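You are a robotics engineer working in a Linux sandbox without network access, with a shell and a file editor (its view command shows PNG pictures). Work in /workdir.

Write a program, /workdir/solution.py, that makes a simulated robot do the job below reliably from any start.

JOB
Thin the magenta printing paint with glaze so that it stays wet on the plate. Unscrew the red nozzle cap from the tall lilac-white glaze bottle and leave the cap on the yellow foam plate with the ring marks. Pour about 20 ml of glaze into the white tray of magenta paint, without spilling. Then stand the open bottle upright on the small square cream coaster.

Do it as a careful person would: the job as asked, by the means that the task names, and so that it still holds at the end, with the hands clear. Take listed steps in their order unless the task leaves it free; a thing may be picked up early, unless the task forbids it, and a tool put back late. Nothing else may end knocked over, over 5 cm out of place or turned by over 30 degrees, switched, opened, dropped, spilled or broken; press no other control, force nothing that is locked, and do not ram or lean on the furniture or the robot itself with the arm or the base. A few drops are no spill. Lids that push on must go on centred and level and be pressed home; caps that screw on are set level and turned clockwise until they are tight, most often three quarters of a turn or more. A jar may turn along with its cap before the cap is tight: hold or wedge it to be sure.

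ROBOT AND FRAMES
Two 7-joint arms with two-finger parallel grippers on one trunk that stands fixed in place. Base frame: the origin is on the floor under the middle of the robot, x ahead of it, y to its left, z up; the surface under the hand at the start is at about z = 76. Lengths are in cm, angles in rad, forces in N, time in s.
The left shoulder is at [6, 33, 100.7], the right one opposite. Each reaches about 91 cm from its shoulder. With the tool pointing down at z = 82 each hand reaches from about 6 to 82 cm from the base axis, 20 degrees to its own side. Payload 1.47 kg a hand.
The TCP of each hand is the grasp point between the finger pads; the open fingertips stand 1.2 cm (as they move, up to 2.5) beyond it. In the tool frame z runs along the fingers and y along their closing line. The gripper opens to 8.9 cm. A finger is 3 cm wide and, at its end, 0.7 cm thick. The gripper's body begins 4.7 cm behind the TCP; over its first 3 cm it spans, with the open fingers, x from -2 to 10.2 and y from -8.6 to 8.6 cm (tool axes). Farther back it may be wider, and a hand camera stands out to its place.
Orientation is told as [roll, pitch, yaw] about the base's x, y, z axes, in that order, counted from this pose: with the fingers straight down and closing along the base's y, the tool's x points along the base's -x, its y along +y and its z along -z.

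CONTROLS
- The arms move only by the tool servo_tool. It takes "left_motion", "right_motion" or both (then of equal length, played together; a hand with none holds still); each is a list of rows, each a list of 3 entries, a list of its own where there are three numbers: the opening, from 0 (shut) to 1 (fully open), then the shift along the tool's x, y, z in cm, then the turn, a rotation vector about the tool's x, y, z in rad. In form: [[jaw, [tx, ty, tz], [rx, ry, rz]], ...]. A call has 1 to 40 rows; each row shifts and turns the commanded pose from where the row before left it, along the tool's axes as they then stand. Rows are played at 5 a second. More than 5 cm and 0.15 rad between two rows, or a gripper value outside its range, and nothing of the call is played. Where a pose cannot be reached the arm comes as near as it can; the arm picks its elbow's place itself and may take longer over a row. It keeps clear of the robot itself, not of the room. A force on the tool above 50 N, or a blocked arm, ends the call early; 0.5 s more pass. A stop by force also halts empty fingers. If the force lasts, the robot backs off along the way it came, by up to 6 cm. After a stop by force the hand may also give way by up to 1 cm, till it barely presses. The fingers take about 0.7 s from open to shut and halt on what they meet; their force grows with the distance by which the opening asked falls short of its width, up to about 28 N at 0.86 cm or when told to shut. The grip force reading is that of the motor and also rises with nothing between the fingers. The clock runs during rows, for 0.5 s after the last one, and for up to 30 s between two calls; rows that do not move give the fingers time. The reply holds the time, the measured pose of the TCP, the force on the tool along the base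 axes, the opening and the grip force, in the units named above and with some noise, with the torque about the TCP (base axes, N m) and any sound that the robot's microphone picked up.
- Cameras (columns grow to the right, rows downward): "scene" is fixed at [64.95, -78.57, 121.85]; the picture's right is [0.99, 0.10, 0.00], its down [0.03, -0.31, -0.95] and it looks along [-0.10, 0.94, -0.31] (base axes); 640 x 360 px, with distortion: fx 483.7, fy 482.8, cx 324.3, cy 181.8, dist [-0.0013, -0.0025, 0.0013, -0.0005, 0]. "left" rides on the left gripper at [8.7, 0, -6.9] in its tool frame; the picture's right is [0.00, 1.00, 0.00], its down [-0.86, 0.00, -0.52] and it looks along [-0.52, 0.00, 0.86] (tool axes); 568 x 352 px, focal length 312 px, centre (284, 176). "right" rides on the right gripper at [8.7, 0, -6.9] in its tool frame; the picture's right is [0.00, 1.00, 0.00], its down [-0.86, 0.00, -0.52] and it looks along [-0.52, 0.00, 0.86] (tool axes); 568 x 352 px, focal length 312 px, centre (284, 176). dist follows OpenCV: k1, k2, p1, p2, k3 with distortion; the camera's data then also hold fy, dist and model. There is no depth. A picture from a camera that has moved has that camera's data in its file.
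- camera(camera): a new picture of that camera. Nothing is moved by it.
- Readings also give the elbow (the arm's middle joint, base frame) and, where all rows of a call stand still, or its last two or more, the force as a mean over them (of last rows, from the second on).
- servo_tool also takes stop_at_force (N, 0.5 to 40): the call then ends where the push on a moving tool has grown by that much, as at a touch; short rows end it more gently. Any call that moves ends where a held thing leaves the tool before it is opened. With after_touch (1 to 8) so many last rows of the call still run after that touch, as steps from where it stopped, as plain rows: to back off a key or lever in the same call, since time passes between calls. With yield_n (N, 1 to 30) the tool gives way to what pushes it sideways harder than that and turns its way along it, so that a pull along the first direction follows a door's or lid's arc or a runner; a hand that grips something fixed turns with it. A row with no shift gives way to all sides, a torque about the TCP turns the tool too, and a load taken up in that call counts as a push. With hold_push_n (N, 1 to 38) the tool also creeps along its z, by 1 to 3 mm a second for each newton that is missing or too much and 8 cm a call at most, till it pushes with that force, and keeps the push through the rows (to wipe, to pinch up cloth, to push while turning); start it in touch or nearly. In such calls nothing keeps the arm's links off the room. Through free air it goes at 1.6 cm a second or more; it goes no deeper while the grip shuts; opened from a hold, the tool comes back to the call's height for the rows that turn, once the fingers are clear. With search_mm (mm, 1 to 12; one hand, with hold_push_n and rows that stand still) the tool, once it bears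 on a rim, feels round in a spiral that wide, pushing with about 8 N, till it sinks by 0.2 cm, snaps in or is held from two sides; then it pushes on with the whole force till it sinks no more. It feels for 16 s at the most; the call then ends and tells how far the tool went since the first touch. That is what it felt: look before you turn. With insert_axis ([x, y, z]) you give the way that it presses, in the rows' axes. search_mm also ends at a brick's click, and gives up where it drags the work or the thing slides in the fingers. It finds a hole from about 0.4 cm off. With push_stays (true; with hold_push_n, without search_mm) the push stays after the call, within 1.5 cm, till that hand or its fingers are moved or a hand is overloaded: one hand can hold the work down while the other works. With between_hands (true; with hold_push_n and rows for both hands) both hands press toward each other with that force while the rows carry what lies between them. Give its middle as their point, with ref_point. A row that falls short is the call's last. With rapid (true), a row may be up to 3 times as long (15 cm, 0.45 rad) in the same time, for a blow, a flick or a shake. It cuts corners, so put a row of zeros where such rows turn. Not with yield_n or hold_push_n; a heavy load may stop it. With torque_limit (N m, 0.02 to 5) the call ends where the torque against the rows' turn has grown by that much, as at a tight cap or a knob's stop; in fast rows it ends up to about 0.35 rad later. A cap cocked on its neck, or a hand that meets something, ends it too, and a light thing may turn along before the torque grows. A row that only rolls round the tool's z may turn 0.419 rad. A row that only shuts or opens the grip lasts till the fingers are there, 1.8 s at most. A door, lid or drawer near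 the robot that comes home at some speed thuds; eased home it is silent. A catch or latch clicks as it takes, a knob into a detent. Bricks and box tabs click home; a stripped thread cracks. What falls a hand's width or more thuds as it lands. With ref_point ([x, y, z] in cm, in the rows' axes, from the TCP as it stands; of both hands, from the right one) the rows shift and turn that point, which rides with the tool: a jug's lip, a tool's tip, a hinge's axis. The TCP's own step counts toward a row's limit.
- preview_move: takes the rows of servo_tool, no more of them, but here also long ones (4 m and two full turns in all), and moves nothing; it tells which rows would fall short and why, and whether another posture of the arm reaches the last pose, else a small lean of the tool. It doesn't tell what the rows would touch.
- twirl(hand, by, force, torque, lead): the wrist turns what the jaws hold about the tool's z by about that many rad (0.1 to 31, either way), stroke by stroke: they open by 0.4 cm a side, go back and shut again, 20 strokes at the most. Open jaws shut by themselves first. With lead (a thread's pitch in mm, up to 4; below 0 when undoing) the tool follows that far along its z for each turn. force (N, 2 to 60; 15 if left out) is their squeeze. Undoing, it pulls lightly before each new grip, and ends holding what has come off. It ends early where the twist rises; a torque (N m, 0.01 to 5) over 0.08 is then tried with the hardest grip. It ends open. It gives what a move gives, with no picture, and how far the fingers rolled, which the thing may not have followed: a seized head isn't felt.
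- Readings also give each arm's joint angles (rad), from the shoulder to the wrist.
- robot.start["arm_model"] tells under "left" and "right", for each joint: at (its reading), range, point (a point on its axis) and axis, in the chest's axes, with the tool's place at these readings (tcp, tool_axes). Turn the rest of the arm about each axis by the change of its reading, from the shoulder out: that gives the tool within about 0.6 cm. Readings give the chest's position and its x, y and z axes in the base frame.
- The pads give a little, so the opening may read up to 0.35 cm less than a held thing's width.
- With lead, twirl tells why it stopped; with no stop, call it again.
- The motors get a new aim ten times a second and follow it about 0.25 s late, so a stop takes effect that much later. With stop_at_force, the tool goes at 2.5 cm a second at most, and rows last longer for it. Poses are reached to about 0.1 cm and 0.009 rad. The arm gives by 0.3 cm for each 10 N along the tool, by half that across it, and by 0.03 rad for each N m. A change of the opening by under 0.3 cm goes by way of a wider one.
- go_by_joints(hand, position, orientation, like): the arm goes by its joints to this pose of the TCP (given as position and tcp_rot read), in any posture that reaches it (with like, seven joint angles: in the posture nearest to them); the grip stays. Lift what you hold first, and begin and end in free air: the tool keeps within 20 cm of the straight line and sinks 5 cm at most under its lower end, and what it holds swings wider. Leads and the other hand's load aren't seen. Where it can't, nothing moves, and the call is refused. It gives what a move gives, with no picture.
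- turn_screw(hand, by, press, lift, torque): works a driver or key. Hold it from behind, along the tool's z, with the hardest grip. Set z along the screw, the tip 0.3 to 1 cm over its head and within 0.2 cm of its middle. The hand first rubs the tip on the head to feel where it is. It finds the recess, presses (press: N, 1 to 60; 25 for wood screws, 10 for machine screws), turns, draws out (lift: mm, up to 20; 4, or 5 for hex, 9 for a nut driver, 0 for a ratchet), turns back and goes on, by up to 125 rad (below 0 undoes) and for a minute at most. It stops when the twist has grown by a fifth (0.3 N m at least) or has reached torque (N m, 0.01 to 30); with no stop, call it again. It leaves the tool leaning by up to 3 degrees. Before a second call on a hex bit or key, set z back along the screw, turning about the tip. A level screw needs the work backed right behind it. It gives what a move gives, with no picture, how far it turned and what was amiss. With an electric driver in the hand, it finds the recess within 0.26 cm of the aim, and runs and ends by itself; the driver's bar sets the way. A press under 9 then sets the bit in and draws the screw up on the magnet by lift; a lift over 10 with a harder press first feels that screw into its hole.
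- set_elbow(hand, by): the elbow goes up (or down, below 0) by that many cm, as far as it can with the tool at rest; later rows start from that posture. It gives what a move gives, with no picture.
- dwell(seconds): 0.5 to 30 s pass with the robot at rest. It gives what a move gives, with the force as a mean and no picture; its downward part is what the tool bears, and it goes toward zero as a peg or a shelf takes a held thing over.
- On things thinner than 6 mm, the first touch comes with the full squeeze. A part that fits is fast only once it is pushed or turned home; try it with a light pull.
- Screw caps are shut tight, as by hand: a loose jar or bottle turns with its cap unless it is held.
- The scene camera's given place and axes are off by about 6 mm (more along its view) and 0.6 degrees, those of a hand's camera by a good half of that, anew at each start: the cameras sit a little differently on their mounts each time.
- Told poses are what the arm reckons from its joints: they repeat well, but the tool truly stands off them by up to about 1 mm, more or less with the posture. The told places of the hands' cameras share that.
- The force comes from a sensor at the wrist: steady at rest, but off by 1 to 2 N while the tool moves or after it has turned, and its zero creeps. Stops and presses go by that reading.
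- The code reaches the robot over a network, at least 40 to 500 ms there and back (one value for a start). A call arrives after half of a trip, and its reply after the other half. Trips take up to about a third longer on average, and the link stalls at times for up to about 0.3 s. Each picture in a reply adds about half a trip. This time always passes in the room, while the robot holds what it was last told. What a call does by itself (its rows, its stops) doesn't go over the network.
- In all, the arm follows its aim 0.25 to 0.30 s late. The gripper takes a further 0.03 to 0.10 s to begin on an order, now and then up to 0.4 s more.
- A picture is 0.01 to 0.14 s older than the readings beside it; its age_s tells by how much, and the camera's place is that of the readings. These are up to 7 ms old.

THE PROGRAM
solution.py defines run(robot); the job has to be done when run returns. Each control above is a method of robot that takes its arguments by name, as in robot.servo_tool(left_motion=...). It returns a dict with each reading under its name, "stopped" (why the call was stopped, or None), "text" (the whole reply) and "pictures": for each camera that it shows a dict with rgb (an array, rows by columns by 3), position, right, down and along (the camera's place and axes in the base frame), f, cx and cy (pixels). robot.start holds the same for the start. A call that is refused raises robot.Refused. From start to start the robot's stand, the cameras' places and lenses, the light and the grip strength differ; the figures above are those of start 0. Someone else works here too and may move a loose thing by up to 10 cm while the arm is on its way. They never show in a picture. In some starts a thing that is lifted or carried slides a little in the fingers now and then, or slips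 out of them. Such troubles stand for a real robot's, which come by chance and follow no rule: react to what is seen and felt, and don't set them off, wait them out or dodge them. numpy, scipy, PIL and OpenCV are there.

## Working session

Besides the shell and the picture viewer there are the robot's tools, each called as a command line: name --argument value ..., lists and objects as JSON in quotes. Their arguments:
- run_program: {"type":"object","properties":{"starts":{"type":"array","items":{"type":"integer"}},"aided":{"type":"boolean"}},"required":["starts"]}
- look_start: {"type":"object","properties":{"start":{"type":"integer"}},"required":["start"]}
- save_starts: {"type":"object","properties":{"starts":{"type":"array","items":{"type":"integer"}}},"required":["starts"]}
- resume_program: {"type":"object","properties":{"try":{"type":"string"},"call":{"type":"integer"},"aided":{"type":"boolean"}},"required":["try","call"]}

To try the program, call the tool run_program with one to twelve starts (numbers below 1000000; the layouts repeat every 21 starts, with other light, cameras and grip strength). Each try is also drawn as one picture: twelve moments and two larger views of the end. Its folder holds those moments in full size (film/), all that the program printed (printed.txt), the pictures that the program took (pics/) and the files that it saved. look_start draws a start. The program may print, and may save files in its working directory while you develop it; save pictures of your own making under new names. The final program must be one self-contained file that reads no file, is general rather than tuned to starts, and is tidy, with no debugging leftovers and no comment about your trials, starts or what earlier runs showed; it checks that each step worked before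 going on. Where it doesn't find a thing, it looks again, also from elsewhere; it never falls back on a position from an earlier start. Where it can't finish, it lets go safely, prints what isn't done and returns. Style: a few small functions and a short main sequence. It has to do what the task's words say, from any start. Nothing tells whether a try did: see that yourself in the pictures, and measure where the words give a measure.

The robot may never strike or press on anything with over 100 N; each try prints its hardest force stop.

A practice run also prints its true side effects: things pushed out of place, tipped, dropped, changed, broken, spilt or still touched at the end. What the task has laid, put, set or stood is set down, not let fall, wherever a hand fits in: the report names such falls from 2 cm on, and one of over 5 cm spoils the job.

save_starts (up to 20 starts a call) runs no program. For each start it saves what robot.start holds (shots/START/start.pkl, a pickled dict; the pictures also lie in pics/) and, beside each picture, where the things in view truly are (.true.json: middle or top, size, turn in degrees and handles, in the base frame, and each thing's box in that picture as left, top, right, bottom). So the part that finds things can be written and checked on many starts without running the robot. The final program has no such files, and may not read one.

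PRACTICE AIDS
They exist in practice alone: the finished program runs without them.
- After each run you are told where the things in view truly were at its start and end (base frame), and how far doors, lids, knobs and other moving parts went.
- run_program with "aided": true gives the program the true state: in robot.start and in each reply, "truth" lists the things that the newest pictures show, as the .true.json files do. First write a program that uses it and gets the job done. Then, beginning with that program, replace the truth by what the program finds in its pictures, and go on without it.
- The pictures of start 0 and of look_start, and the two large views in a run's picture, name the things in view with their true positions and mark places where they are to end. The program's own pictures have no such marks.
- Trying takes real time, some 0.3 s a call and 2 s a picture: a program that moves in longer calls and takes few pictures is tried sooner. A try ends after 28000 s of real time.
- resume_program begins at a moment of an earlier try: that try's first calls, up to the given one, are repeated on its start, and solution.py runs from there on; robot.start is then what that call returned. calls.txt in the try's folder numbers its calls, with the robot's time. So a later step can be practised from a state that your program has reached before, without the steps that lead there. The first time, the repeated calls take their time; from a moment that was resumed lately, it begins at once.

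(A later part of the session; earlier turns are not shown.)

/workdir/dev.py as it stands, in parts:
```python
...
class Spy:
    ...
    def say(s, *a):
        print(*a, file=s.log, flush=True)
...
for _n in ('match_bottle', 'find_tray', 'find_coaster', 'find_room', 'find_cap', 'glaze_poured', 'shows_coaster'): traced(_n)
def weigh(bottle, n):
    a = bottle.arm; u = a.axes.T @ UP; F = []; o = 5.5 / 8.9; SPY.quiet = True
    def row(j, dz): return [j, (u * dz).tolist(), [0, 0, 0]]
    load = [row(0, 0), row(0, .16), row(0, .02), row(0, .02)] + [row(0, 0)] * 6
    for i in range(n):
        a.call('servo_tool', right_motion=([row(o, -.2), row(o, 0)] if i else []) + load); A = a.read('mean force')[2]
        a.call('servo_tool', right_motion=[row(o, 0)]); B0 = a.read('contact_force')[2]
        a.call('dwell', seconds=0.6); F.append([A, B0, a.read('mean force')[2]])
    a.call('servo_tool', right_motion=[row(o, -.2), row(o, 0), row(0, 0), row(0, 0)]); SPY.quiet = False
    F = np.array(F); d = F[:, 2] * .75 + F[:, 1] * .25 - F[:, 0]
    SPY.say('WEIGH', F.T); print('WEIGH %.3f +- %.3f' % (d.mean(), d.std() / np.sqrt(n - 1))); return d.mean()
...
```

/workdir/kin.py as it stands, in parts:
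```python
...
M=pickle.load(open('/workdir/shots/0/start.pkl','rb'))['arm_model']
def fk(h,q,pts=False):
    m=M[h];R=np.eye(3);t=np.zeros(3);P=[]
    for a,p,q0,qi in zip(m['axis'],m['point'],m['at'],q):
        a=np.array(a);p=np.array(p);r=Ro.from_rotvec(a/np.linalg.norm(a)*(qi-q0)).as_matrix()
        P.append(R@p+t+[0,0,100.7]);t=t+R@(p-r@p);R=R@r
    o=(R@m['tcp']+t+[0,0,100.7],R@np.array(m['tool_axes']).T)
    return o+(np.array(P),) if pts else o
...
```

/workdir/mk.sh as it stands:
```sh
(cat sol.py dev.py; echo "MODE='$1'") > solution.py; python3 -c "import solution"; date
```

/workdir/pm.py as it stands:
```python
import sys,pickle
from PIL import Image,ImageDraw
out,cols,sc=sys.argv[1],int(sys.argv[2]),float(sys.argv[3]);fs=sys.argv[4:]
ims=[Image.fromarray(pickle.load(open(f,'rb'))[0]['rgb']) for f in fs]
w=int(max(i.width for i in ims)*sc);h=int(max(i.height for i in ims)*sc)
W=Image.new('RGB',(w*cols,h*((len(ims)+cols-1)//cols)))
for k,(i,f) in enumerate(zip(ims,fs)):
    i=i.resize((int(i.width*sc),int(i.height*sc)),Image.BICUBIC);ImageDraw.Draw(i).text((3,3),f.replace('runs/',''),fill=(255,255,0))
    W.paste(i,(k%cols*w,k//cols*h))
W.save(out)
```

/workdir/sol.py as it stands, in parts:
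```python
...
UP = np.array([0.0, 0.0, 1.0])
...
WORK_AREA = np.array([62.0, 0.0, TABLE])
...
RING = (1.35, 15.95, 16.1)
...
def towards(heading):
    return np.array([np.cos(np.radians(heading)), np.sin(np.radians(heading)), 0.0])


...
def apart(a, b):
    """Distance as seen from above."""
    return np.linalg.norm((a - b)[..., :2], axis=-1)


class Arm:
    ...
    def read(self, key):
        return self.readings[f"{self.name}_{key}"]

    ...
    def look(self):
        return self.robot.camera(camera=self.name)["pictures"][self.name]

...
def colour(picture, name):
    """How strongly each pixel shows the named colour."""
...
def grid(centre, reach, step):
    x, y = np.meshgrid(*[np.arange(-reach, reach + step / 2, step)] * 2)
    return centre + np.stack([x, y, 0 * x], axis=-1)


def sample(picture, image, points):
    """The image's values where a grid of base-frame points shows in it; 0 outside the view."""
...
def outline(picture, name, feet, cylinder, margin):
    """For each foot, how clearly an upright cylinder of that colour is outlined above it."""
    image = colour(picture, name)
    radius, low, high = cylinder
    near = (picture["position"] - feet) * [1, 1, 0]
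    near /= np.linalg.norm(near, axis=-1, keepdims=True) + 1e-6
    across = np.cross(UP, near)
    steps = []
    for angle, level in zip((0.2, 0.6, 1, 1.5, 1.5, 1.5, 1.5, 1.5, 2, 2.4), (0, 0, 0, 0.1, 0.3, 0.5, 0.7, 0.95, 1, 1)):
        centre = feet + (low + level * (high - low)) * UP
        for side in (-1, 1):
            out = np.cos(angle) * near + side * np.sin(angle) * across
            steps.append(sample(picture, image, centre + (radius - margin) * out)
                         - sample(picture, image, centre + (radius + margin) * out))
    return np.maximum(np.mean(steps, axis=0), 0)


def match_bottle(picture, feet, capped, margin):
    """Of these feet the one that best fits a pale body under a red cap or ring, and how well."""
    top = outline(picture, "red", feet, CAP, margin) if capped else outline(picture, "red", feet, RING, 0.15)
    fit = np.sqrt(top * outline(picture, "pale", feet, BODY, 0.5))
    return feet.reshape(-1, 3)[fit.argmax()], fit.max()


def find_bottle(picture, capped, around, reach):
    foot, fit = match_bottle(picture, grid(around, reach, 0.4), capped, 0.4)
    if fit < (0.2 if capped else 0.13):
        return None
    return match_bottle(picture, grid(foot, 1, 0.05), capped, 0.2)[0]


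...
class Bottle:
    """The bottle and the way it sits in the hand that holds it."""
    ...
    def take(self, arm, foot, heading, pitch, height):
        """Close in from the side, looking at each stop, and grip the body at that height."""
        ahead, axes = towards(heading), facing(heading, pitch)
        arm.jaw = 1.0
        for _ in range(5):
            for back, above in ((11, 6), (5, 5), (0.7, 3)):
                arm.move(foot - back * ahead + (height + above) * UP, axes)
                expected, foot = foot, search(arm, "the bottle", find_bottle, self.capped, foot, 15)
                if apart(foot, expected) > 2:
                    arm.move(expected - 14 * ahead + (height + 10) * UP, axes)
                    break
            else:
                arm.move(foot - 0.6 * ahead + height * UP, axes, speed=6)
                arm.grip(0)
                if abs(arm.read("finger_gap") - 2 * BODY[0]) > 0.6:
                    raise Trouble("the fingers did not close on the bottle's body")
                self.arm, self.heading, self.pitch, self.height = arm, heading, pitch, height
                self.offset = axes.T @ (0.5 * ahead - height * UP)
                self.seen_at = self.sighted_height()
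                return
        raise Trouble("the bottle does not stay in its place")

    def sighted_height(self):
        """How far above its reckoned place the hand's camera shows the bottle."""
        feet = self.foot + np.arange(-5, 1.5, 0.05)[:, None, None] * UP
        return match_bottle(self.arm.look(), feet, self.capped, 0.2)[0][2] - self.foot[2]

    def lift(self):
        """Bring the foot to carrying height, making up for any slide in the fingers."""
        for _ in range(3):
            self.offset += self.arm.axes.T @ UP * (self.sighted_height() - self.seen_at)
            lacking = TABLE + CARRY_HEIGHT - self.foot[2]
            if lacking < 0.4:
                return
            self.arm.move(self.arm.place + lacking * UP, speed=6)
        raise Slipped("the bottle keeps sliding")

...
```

```bash
cd /workdir; cut -c1-250 runs/011*/log.txt
```

```text
1 [1] search LOOK right [('glaze bottle', [87.7, 3.3, 84.7], 0)]
      find_tray [39.7 -7.9 76. ]
2 [4] fetch_bottle>stand_by>swing left 2.7 [44.03, 24.04, 108.01] [0.3, 1.5, 0.6] 8.89 [0.002, -0.136, -0.257, 2.07, 0.815, 1.674, -2.108]
3 [9] fetch_bottle>look_out>swing right 6.2 [58.05, -24.05, 107.96] [-0.3, 0.5, -0.1] 8.89 [-0.621, -0.208, 0.449, 2.34, 1.698, 1.049, -2.094]
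4 [11] fetch_bottle LOOK right [('glaze bottle', [87.7, 3.3, 84.7], 0), ('nozzle cap', [87.7, 3.3, 93.7], 0)]
      match_bottle (array([88.8,  3.6, 76. ]), np.float32(0.4985591))
      match_bottle (array([88.6,  3.2, 76. ]), np.float32(0.42199385))
5 [13] fetch_bottle>stand_by>swing right 9.0 [44.01, -23.96, 108.06] [-0.3, -0.1, 0.0] 8.89 [-0.007, -0.141, -0.246, 2.072, 0.817, 1.669, -2.107]
6 [16] fetch_bottle>look_out>swing left 11.1 [57.99, 23.99, 108.04] [0.6, 2.3, 0.9] 8.89 [-0.621, -0.208, 0.449, 2.339, 1.693, 1.052, -2.089]
7 [17] fetch_bottle>search LOOK left [('glaze bottle', [87.7, 3.3, 84.7], 0), ('paint bottle', [90.9, 40.3, 109.1], 0), ('bottle cap', [90.9, 40.3, 113.4], 0), ('nozzle cap', [87.7, 3.3, 93.7], 0), ('paint bottle', [94.7, 37.9, 109.1], 0), ('bottle c
      match_bottle (array([87.2,  3.2, 76. ]), np.float32(0.501991))
      match_bottle (array([87.5 ,  2.95, 76.  ]), np.float32(0.41742843))
8 [22] fetch_bottle>take>move left 15.3 [79.48, 10.42, 93.95] [0.7, 2.3, 0.8] 8.89 [-0.173, 0.763, 0.55, 1.491, 1.969, 0.361, -2.508]
9 [23] fetch_bottle>take>search LOOK left [('glaze bottle', [87.7, 3.3, 84.7], 0), ('nozzle cap', [87.7, 3.3, 93.7], 0)]
      match_bottle (array([87.3 ,  3.15, 76.  ]), np.float32(0.55636615))
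      match_bottle (array([87.15,  3.25, 76.  ]), np.float32(0.49118733))
10 [25] fetch_bottle>take>move left 17.6 [83.43, 6.69, 92.99] [0.9, 2.4, 0.7] 8.89 [-0.024, 0.932, 0.504, 1.222, 1.815, 0.281, -2.351]
11 [27] fetch_bottle>take>search LOOK left [('glaze bottle', [87.7, 3.3, 84.7], 0), ('nozzle cap', [87.7, 3.3, 93.7], 0)]
      match_bottle (array([87.35,  3.05, 76.  ]), np.float32(0.57521206))
      match_bottle (array([87.15,  3.2 , 76.  ]), np.float32(0.5130492))
12 [30] fetch_bottle>take>move left 20.0 [86.65, 3.71, 91.08] [0.9, 2.5, 0.9] 8.89 [0.113, 1.121, 0.433, 0.939, 1.651, 0.267, -2.164]
13 [31] fetch_bottle>take>search LOOK left [('glaze bottle', [87.7, 3.3, 84.7], 0), ('nozzle cap', [87.7, 3.3, 93.7], 0)]
      match_bottle (array([87.35,  3.  , 76.  ]), np.float32(0.4080405))
      match_bottle (array([87.45,  3.  , 76.  ]), np.float32(0.36762285))
14 [33] fetch_bottle>take>move left 22.3 [86.97, 3.32, 88.03] [0.2, 1.9, 1.1] 8.89 [0.136, 1.201, 0.424, 0.869, 1.642, 0.272, -2.164]
15 [36] fetch_bottle>take>grip left 24.2 [87.01, 3.43, 88.02] [0.7, 2.7, 3.3] 4.55 [0.134, 1.199, 0.426, 0.871, 1.644, 0.272, -2.168]
16 [38] fetch_bottle>take>sighted_height LOOK left [('glaze bottle', [87.5, 3.0, 84.7], 0), ('nozzle cap', [87.5, 3.0, 93.8], 0)]
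      match_bottle (array([87.33,  3.14, 75.37]), np.float32(0.08401889))
17 [39] fetch_bottle>search LOOK right [('glaze bottle', [87.5, 3.0, 84.7], 0), ('nozzle cap', [87.5, 3.0, 93.8], 0)]
      find_room [47.   4.2 76. ]
18 [41] fetch_bottle>carry>lift>sighted_height LOOK left [('glaze bottle', [87.5, 3.0, 84.7], 0), ('nozzle cap', [87.5, 3.0, 93.8], 0)]
      match_bottle (array([87.33,  3.14, 75.32]), np.float32(0.0837334))
19 [45] fetch_bottle>carry>lift>move left 27.9 [86.95, 3.37, 91.44] [0.9, 2.5, -1.8] 4.55 [0.14, 1.129, 0.405, 0.911, 1.595, 0.264, -2.079]
20 [46] fetch_bottle>carry>lift>sighted_height LOOK left [('glaze bottle', [87.5, 2.9, 88.1], 0), ('nozzle cap', [87.5, 2.9, 97.2], 0)]
      match_bottle (array([87.27,  3.09, 79.44]), np.float32(0.15147069))
21 [54] fetch_bottle>carry>move left 31.5 [73.64, 3.96, 91.26] [0.7, 2.2, -2.3] 4.55 [-0.161, 0.764, 0.536, 1.593, 1.642, 0.602, -2.354]
22 [56] fetch_bottle>carry>lift>sighted_height LOOK left [('glaze bottle', [73.9, 3.3, 87.9], 0), ('nozzle cap', [73.9, 3.3, 97.0], 0)]
      match_bottle (array([73.87,  3.54, 81.26]), np.float32(0.13254574))
23 [62] fetch_bottle>carry>move left 35.0 [60.45, 4.36, 90.0] [0.8, 2.1, -2.0] 4.55 [-0.307, 0.579, 0.553, 1.946, 1.461, 0.929, -2.419]
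24 [64] fetch_bottle>carry>lift>sighted_height LOOK left [('glaze bottle', [60.4, 3.6, 86.5], 1), ('nozzle cap', [60.4, 3.8, 95.5], 1)]
      match_bottle (array([60.53,  3.79, 78.3 ]), np.float32(0.1099739))
25 [68] fetch_bottle>carry>lift>move left 37.0 [60.36, 4.31, 90.63] [0.6, 2.0, -2.3] 4.55 [-0.309, 0.564, 0.557, 1.951, 1.461, 0.93, -2.409]
26 [70] fetch_bottle>carry>lift>sighted_height LOOK left [('glaze bottle', [60.4, 3.6, 87.0], 1), ('nozzle cap', [60.4, 3.8, 96.1], 1)]
      match_bottle (array([60.44,  3.75, 79.98]), np.float32(0.16209306))
27 [77] fetch_bottle>carry>move left 40.6 [47.13, 4.71, 89.48] [0.4, 1.8, -1.8] 4.55 [-0.374, 0.422, 0.564, 2.187, 1.25, 1.176, -2.487]
28 [78] fetch_bottle>carry>lift>sighted_height LOOK left [('glaze bottle', [46.9, 4.0, 85.9], 1), ('nozzle cap', [46.9, 4.2, 94.9], 1)]
      match_bottle (array([47.06,  4.24, 78.98]), np.float32(0.18169102))
29 [84] fetch_bottle>set_down>lower>move left 43.4 [47.11, 4.69, 88.64] [-0.4, 0.1, -3.3] 4.55 [-0.368, 0.445, 0.56, 2.183, 1.25, 1.164, -2.503] stopped in row 7 (left hand): the force on the tool changed by as much as was asked; the commanded pose n
30 [88] fetch_bottle>release>grip left 45.4 [47.12, 4.68, 88.59] [0.0, 0.1, -0.2] 8.89 [-0.368, 0.447, 0.56, 2.183, 1.25, 1.164, -2.505]
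31 [91] fetch_bottle>release>move left 47.5 [48.86, 14.54, 93.67] [-0.1, -0.1, -0.1] 8.89 [-0.524, 0.339, 0.466, 2.129, 1.093, 1.414, -2.416]
32 [93] fetch_bottle>move left 49.5 [48.8, 14.49, 103.61] [0.0, 0.0, -0.1] 8.89 [-0.555, 0.14, 0.469, 2.08, 1.136, 1.573, -2.238]
33 [97] fetch_bottle>stand_by>swing left 51.6 [43.95, 24.04, 107.97] [0.1, 0.2, -0.6] 8.89 [0.005, -0.14, -0.26, 2.072, 0.813, 1.672, -2.107]
34 [101] fetch_bottle>take>move right 54.7 [48.87, -6.63, 92.54] [-0.9, 0.0, 0.0] 8.89 [0.096, 0.466, -0.063, 2.094, 1.443, 1.625, -2.566]
35 [104] fetch_bottle>take>search LOOK right [('glaze bottle', [46.9, 3.8, 84.7], 0), ('nozzle cap', [46.9, 3.8, 93.7], 0)]
      match_bottle (array([47.2,  4.8, 76. ]), np.float32(0.41367385))
      match_bottle (array([47.2,  4.3, 76. ]), np.float32(0.42026627))
36 [107] fetch_bottle>take>move right 57.1 [48.06, -0.67, 91.46] [-0.6, -0.1, -0.2] 8.89 [0.173, 0.487, 0.009, 2.098, 1.543, 1.52, -2.581]
37 [109] fetch_bottle>take>search LOOK right [('glaze bottle', [46.9, 3.8, 84.7], 0), ('nozzle cap', [46.9, 3.8, 93.7], 0)]
      match_bottle (array([47.4,  4.5, 76. ]), np.float32(0.35099152))
      match_bottle (array([47.15,  4.3 , 76.  ]), np.float32(0.32609254))
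38 [112] fetch_bottle>take>move right 59.4 [47.39, 3.65, 89.5] [-0.4, -0.2, -0.3] 8.89 [0.227, 0.545, 0.059, 2.07, 1.618, 1.449, -2.615]
39 [114] fetch_bottle>take>search LOOK right [('glaze bottle', [46.9, 3.8, 84.7], 0), ('nozzle cap', [46.9, 3.8, 93.7], 0)]
      match_bottle (array([47.35,  4.5 , 76.  ]), np.float32(0.20148309))
      match_bottle (array([47.15,  4.5 , 76.  ]), np.float32(0.23003173))
40 [118] fetch_bottle>take>move right 61.7 [47.21, 3.9, 86.52] [-0.4, 0.1, -0.2] 8.89 [0.229, 0.621, 0.065, 2.047, 1.625, 1.443, -2.679]
41 [124] fetch_bottle>take>grip right 63.6 [47.23, 3.9, 86.54] [-0.4, 0.3, -0.2] 4.69 [0.229, 0.621, 0.065, 2.047, 1.625, 1.443, -2.676]
42 [125] fetch_bottle>take>sighted_height LOOK right [('glaze bottle', [47.2, 4.0, 84.7], 0), ('nozzle cap', [47.2, 4.0, 93.7], 0)]
      match_bottle (array([47.21,  4.4 , 75.84]), np.float32(0.19532815))
43 [139] unscrew_cap>move left 69.5 [47.26, 4.4, 101.02] [-1.1, -0.1, -1.2] 4.44 [-0.017, 0.099, 0.654, 1.822, -0.066, 1.236, 0.658]
44 [142] unscrew_cap>search LOOK left [('glaze bottle', [47.2, 4.0, 84.7], 0), ('nozzle cap', [47.2, 3.9, 93.7], 0)]
      match_bottle (array([47.2 ,  3.6 , 76.04]), np.float32(0.30503318))
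      match_bottle (array([47.1 ,  3.5 , 76.04]), np.float32(0.32744554))
45 [150] unscrew_cap>roll left 73.2 [47.27, 4.48, 101.08] [-0.7, -1.1, -0.7] 4.44 [-0.232, 0.12, 0.88, 1.822, -0.094, 1.239, -2.466]
46 [152] unscrew_cap>search LOOK left [('glaze bottle', [47.2, 4.0, 84.7], 0), ('nozzle cap', [47.2, 3.9, 93.8], 0)]
      match_bottle (array([47.2 ,  4.  , 76.04]), np.float32(0.48510987))
      match_bottle (array([47.2 ,  4.2 , 76.04]), np.float32(0.44552755))
47 [158] unscrew_cap>move left 76.1 [47.14, 3.81, 94.8] [-0.6, -1.5, -0.9] 4.44 [-0.195, 0.192, 0.864, 1.941, -0.162, 1.075, -2.402]
48 [184] unscrew_cap left 86.5 [47.17, 3.93, 95.56] [-0.8, -0.6, -1.2] 2.64 [0.246, 0.131, 0.386, 1.927, -0.054, 1.091, 2.573] fingers rolled: -5.061 strokes: 2 stopped: it has come off its thread and is still held
49 [191] unscrew_cap>move left 89.0 [47.1, 3.98, 99.62] [-0.2, 0.1, 0.2] 2.64 [0.246, 0.099, 0.386, 1.847, -0.038, 1.201, 2.562]
50 [198] unscrew_cap>roll left 91.4 [47.21, 3.99, 99.58] [-0.2, 0.5, 0.0] 2.64 [0.18, 0.106, 0.456, 1.843, -0.051, 1.203, 0.712]
51 [204] lay_cap>move left 94.0 [63.47, 4.15, 93.98] [0.1, 0.9, 0.2] 2.64 [0.232, 0.667, 0.36, 1.218, -0.225, 1.297, 0.585]
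52 [207] lay_cap>search LOOK left [('glaze bottle', [47.2, 3.9, 84.7], 0), ('nozzle cap', [63.3, 4.2, 92.9], 0)]
      find_room [61.7  4.2 76. ]
53 [213] lay_cap>move left 96.6 [61.7, 4.24, 84.99] [-0.5, 0.1, -0.1] 2.64 [0.195, 0.681, 0.379, 1.468, -0.278, 1.045, 0.634]
54 [215] lay_cap>search LOOK left [('glaze bottle', [47.2, 3.9, 84.7], 0), ('nozzle cap', [61.6, 4.3, 84.0], 0)]
      find_room [61.7  4.2 76. ]
55 [219] lay_cap>move left 98.8 [61.7, 4.23, 81.56] [-0.4, 0.5, -0.1] 2.64 [0.201, 0.73, 0.363, 1.489, -0.286, 0.979, 0.639]
56 [226] lay_cap>lower>move left 101.8 [61.72, 4.25, 79.25] [-0.2, 0.1, 0.8] 2.64 [0.208, 0.764, 0.351, 1.499, -0.297, 0.934, 0.644] stopped in row 10 (left hand): the force on the tool changed by as much as was asked; the commanded pose now lies on 
57 [231] lay_cap>grip left 103.5 [61.72, 4.25, 79.25] [0.0, -0.1, -0.3] 4.44 [0.208, 0.764, 0.351, 1.499, -0.297, 0.934, 0.644]
58 [235] lay_cap>move left 105.6 [61.69, 4.15, 88.03] [0.0, -0.2, -0.1] 4.44 [0.202, 0.648, 0.375, 1.428, -0.246, 1.115, 0.614]
59 [237] lay_cap>search LOOK left [('glaze bottle', [47.2, 3.9, 84.7], 0), ('nozzle cap', [61.6, 4.3, 78.2], 0)]
      find_cap [61.1  4.  76. ]
60 [242] lay_cap>move left 108.7 [60.63, 13.23, 101.94] [-0.2, 0.0, 0.2] 4.44 [0.054, 0.386, 0.377, 1.415, -0.14, 1.367, 0.438]
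61 [254] lay_cap>draw_back>move left 114.1 [44.06, 24.08, 108.02] [0.9, -0.3, 0.7] 8.89 [-0.23, -0.129, -0.04, 2.063, 0.833, 1.696, -2.122]
62 [255] pour_glaze>carry>lift>sighted_height LOOK right [('glaze bottle', [47.2, 3.9, 84.7], 0), ('nozzle cap', [61.6, 4.3, 78.2], 0)]
      match_bottle (array([47.16,  4.39, 75.34]), np.float32(0.115729))
63 [259] pour_glaze>carry>lift>move right 116.6 [47.14, 3.92, 90.48] [-0.4, 0.1, -2.9] 4.69 [0.223, 0.515, 0.072, 2.086, 1.625, 1.438, -2.608]
64 [261] pour_glaze>carry>lift>sighted_height LOOK right [('glaze bottle', [47.1, 4.0, 88.6], 0), ('nozzle cap', [61.6, 4.3, 78.2], 0)]
      match_bottle (array([47.1 ,  4.44, 79.28]), np.float32(0.13976571))
65 [265] pour_glaze>carry>move right 119.4 [43.53, -2.27, 90.45] [-0.5, 0.3, -2.6] 4.69 [0.145, 0.361, 0.026, 2.335, 1.614, 1.478, -2.697]
66 [266] pour_glaze>carry>lift>sighted_height LOOK right [('glaze bottle', [43.5, -2.2, 88.7], 0), ('nozzle cap', [61.6, 4.3, 78.2], 0)]
      match_bottle (array([43.48, -1.79, 79.25]), np.float32(0.14552656))
67 [270] pour_glaze>carry>move right 122.3 [39.64, -8.4, 90.56] [-0.6, 0.3, -2.6] 4.69 [0.056, 0.215, -0.045, 2.562, 1.571, 1.525, -2.775]
68 [271] pour_glaze>carry>lift>sighted_height LOOK right [('glaze bottle', [39.6, -8.3, 88.7], 0), ('nozzle cap', [61.6, 4.3, 78.2], 0)]
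      match_bottle (array([39.62, -7.89, 79.36]), np.float32(0.12861167))
69 [273] stand_on_coaster>carry>lift>sighted_height LOOK right [('glaze bottle', [39.6, -8.3, 88.7], 0), ('nozzle cap', [61.6, 4.3, 78.2], 0)]
      match_bottle (array([39.62, -7.89, 79.36]), np.float32(0.14694823))
70 [276] stand_on_coaster>carry>move right 125.5 [43.33, -2.33, 90.54] [-0.8, 0.2, -2.9] 4.69 [0.138, 0.353, 0.035, 2.346, 1.616, 1.473, -2.698]
71 [278] stand_on_coaster>carry>lift>sighted_height LOOK right [('glaze bottle', [43.3, -2.3, 88.7], 0), ('nozzle cap', [61.6, 4.3, 78.2], 0)]
      match_bottle (array([43.29, -1.89, 79.39]), np.float32(0.14839104))
72 [281] stand_on_coaster>carry>move right 128.2 [47.1, 3.76, 90.45] [-0.6, 0.3, -2.9] 4.69 [0.204, 0.517, 0.089, 2.087, 1.614, 1.436, -2.604]
73 [282] stand_on_coaster>carry>lift>sighted_height LOOK right [('glaze bottle', [47.0, 3.8, 88.6], 0), ('nozzle cap', [61.6, 4.3, 78.2], 0)]
      match_bottle (array([46.99,  4.29, 79.1 ]), np.float32(0.13010181))
74 [284] stand_on_coaster>search LOOK left [('glaze bottle', [47.0, 3.8, 88.6], 0), ('nozzle cap', [61.6, 4.3, 78.2], 0)]
      find_coaster [39.7 15.1 76. ]
75 [286] stand_on_coaster>carry>lift>sighted_height LOOK right [('glaze bottle', [47.0, 3.8, 88.6], 0), ('nozzle cap', [61.6, 4.3, 78.2], 0)]
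      match_bottle (array([46.99,  4.29, 79.1 ]), np.float32(0.13801378))
76 [292] stand_on_coaster>carry>move right 132.9 [39.79, 14.54, 90.63] [-0.5, 0.2, -3.2] 4.69 [0.368, 0.478, 0.237, 2.155, 1.859, 1.241, -2.681]
77 [294] stand_on_coaster>carry>lift>sighted_height LOOK right [('glaze bottle', [39.7, 14.6, 88.8], 0), ('nozzle cap', [61.6, 4.3, 78.2], 0)]
      match_bottle (array([39.69, 15.07, 79.38]), np.float32(0.15189835))
78 [302] stand_on_coaster>set_down>lower>move right 137.3 [39.8, 14.55, 86.81] [0.1, 0.3, -3.0] 4.69 [0.401, 0.579, 0.199, 2.122, 1.869, 1.267, -2.749] stopped in row 14 (right hand): the force on the tool changed by as much as was asked; the command
79 [303] stand_on_coaster LOOK left [('glaze bottle', [39.8, 14.6, 85.0], 0), ('nozzle cap', [61.6, 4.3, 78.2], 0)]
      shows_coaster True
80 [306] stand_on_coaster>release>grip right 139.8 [39.81, 14.59, 86.83] [-0.1, 0.1, 0.0] 8.89 [0.401, 0.581, 0.199, 2.121, 1.869, 1.267, -2.751]
81 [309] stand_on_coaster>release>move right 142.0 [41.55, 4.67, 91.91] [0.0, 0.0, 0.5] 8.89 [0.244, 0.367, 0.108, 2.279, 1.682, 1.412, -2.653]
82 [311] stand_on_coaster>search LOOK right [('glaze bottle', [39.7, 14.6, 85.0], 0), ('nozzle cap', [61.6, 4.3, 78.2], 0)]
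      match_bottle (array([40.1, 15.1, 76.3]), np.float32(0.29568562))
      match_bottle (array([40.05, 15.15, 76.3 ]), np.float32(0.30501837))
83 [314] stand_on_coaster>move right 145.1 [43.45, -5.27, 103.84] [0.0, 0.0, -0.1] 8.89 [0.087, 0.063, -0.01, 2.306, 1.468, 1.604, -2.374]
```

View /workdir/runs/011_start3/film.png

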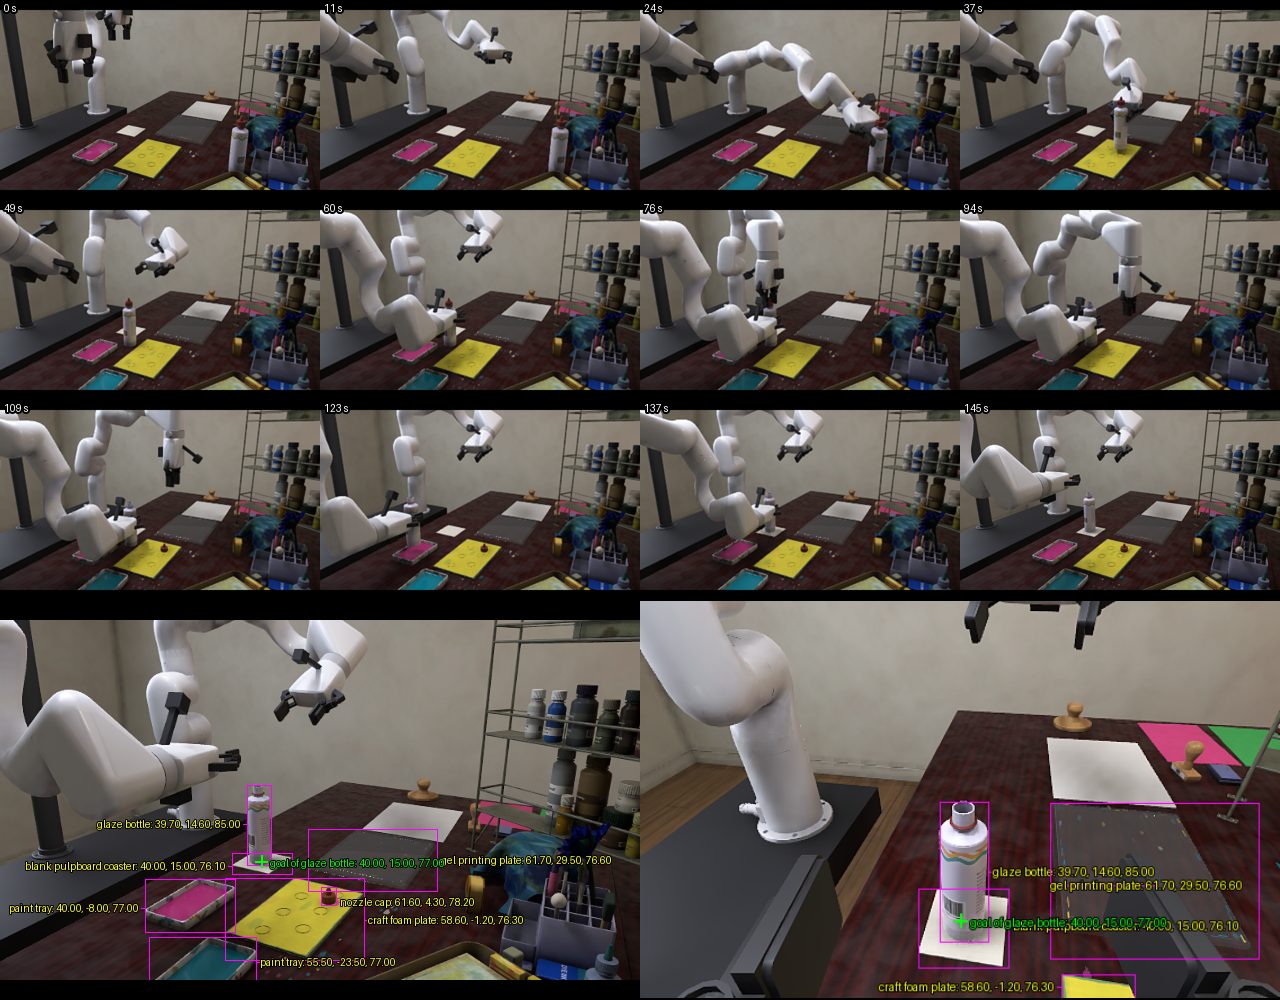

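```bash
cd /workdir && python3 pm.py /tmp/m.png 3 1 runs/011*/{013,016,020,022,017,035,039,042,044,046,054,062}*.pkl
```

```text
(no output)
```

View /tmp/m.png

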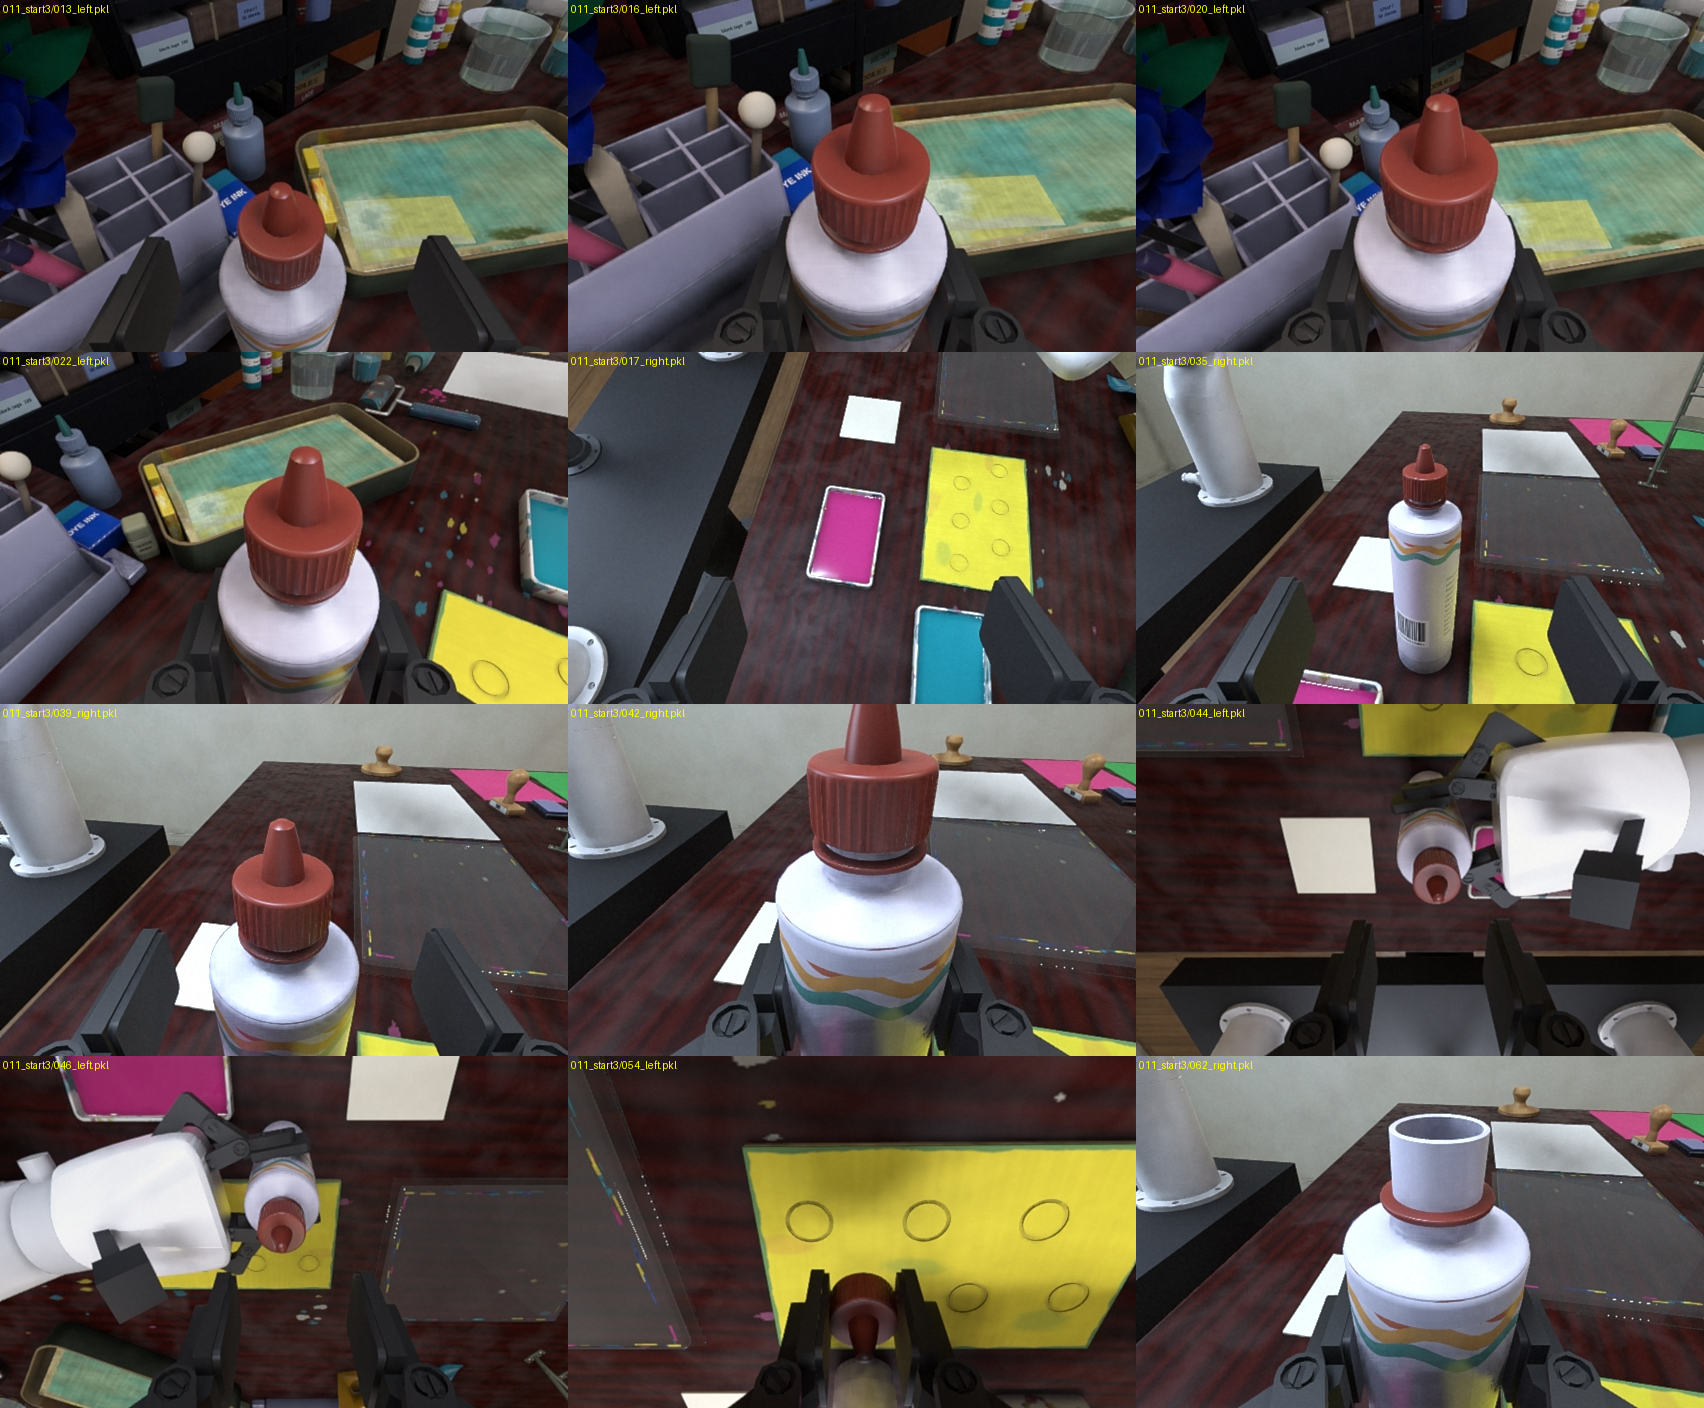

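```bash
cd /workdir && python3 - <<'EOF'
s=open('sol.py').read()
a=s.index('    def sighted_height');b=s.index('    def lift')
s=s[:a]+'''    def ring_height(self):
        """How far above the reckoned foot the hand's camera shows the ring's lower edge."""
        picture, heights = self.arm.look(), np.arange(10, 19, 0.05)
        front = [self.foot - RING[0] * towards(self.heading + aside) for aside in (-20, -10, 0, 10, 20)]
        line = heights[:, None, None] * UP + front
        red, pale = (sample(picture, colour(picture, name), line).mean(axis=1) for name in ("red", "pale"))
        edge = max(range(20, len(heights) - 3), key=lambda i: (
            red[i:i + 3].mean() - red[i - 3:i].mean() - red[i - 12:i].mean()) * pale[i - 20:i].mean())
        return heights[edge]

'''+s[b:]
s=s.replace('sighted_height','ring_height').replace('seen_at','ring_at')
s=s.replace('(0, 0, 0, 0.1, 0.3, 0.5, 0.7, 0.95, 1, 1)','(0, 0, 0, 0.1, 0.4, 0.7, 0.93, 0.98, 1, 1)').replace('(0.7, 3))','(1.5, 3))')
open('sol.py','w').write(s)
d=open('dev.py').read()
d=d.replace("def weigh(","""_rh = Bottle.ring_height
def g(self):
    o = _rh(self); SPY.say('      ring_height', round(o, 2), self.foot); return o
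Bottle.ring_height = g
def weigh(""")
open('dev.py','w').write(d)
EOF
python3 -c "
from kin import *
np.set_printoptions(precision=1,suppress=True)
print(M['right']['range'])
for q in ([0.229, 0.621, 0.065, 2.047, 1.625, 1.443, -2.679],[0.401, 0.579, 0.199, 2.122, 1.869, 1.267, -2.749],[-0.37, 0.592, 0.473, 2.201, 1.311, 1.339, -2.693],[-0.586, 0.368, 0.22, 2.608, 1.127, 1.567, -1.497]):
    print(fk('right',q,True)[2][3:].ravel())
"
cat > t4.py <<'EOF'
import pickle,glob,sys
from sol import *
np.set_printoptions(precision=2,suppress=True)
for f in sorted(sum([glob.glob(f'runs/{a}*/*.pkl') for a in sys.argv[1:]],[])):
    p,t,who=pickle.load(open(f,'rb'))
    b=[x for x in t if 'glaze bottle' in x['name']]
    if not b or b[0]['tilt']>3 or b[0]['foot_top_z'][0]>76.5: continue
    c=np.array(b[0]['centre'])
    if not(('take>search' in who) or 'unscrew' in who or (who.startswith('fetch') and p['position'][0]>50 and 'carry' not in who and 'take' not in who) or (who=='stand_on_coaster>search' and 'right' in f)): continue
    capped='stand' not in who
    G=grid(WORK_AREA,42,0.4);foot,s=match_bottle(p,G,capped,0.4);G[apart(G,c)<4]=[500,0,0];_,s2=match_bottle(p,G,capped,0.4)
    foot=match_bottle(p,grid(foot,1,0.05),capped,0.2)[0];u=(c-p['position'])[:2];u/=np.linalg.norm(u);e=(foot-c)[:2]
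    print(f,who,'along %.2f across %.2f fit %.2f other %.2f'%(e@u,u[0]*e[1]-u[1]*e[0],s,s2))
EOF
python3 t4.py 011
```

```text
[[-3.05433, 3.05433], [-2.02458, 2.05949], [-3.05433, 3.05433], [-0.05236, 3.15905], [-3.05433, 3.05433], [-1.65806, 3.10669], [-3.05433, 3.05433]]
[ 26.7 -27.8 121.5  48.  -20.6  94.6  48.  -20.6  94.6  49.8 -10.8  87.3]
[ 24.3 -24.1 122.4  41.2  -9.8  95.1  41.2  -9.8  95.1  42.4  -0.1  87.6]
[ 25.7 -38.1 122.4  46.  -30.2  94.8  46.  -30.2  94.8  47.6 -20.5  87.4]
[ 19.4 -40.5 126.2  32.9 -43.2  93.9  32.9 -43.2  93.9  33.8 -33.5  86.4]
runs/011_start3/004_right.pkl fetch_bottle along 295.97 across -285.64 fit 0.50 other 0.17
runs/011_start3/007_left.pkl fetch_bottle>search along 333.53 across 240.71 fit 0.51 other 0.11
runs/011_start3/009_left.pkl fetch_bottle>take>search along 312.37 across 267.61 fit 0.56 other 0.13
runs/011_start3/011_left.pkl fetch_bottle>take>search along 319.10 across 259.54 fit 0.56 other 0.13
runs/011_start3/013_left.pkl fetch_bottle>take>search along 334.51 across 239.36 fit 0.42 other 0.09
runs/011_start3/035_right.pkl fetch_bottle>take>search along -86.54 across -443.77 fit 0.48 other 0.14
runs/011_start3/037_right.pkl fetch_bottle>take>search along -96.94 across -441.61 fit 0.34 other 0.10
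runs/011_start3/039_right.pkl fetch_bottle>take>search along -112.13 across -438.00 fit 0.24 other 0.11
runs/011_start3/044_left.pkl unscrew_cap>search along -451.00 across 27.35 fit 0.35 other 0.15
runs/011_start3/046_left.pkl unscrew_cap>search along 451.53 across 16.37 fit 0.51 other 0.15
runs/011_start3/082_right.pkl stand_on_coaster>search along -96.67 across -449.28 fit 0.36 other 0.11
```

```bash
cd /workdir && sed -i 's/foot,s=match_bottle(p,G,capped,0.4);/foot,s=match_bottle(p,G.copy(),capped,0.4);/' t4.py && sed -i 's/0.2 if capped else 0.13/0.17 if capped else 0.13/' sol.py && python3 t4.py 011; sh mk.sh dry
```

```text
runs/011_start3/004_right.pkl fetch_bottle along 0.62 across -0.65 fit 0.50 other 0.17
runs/011_start3/007_left.pkl fetch_bottle>search along -0.13 across -0.41 fit 0.51 other 0.11
runs/011_start3/009_left.pkl fetch_bottle>take>search along -0.38 across -0.40 fit 0.56 other 0.13
runs/011_start3/011_left.pkl fetch_bottle>take>search along -0.36 across -0.43 fit 0.56 other 0.13
runs/011_start3/013_left.pkl fetch_bottle>take>search along -0.25 across -0.43 fit 0.42 other 0.09
runs/011_start3/035_right.pkl fetch_bottle>take>search along 0.44 across -0.39 fit 0.48 other 0.14
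runs/011_start3/037_right.pkl fetch_bottle>take>search along 0.44 across -0.35 fit 0.34 other 0.10
runs/011_start3/039_right.pkl fetch_bottle>take>search along 0.67 across -0.42 fit 0.24 other 0.11
runs/011_start3/044_left.pkl unscrew_cap>search along 0.17 across 0.49 fit 0.35 other 0.15
runs/011_start3/046_left.pkl unscrew_cap>search along -0.01 across 0.20 fit 0.51 other 0.15
runs/011_start3/082_right.pkl stand_on_coaster>search along 0.93 across -0.47 fit 0.36 other 0.11
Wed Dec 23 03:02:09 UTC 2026
```

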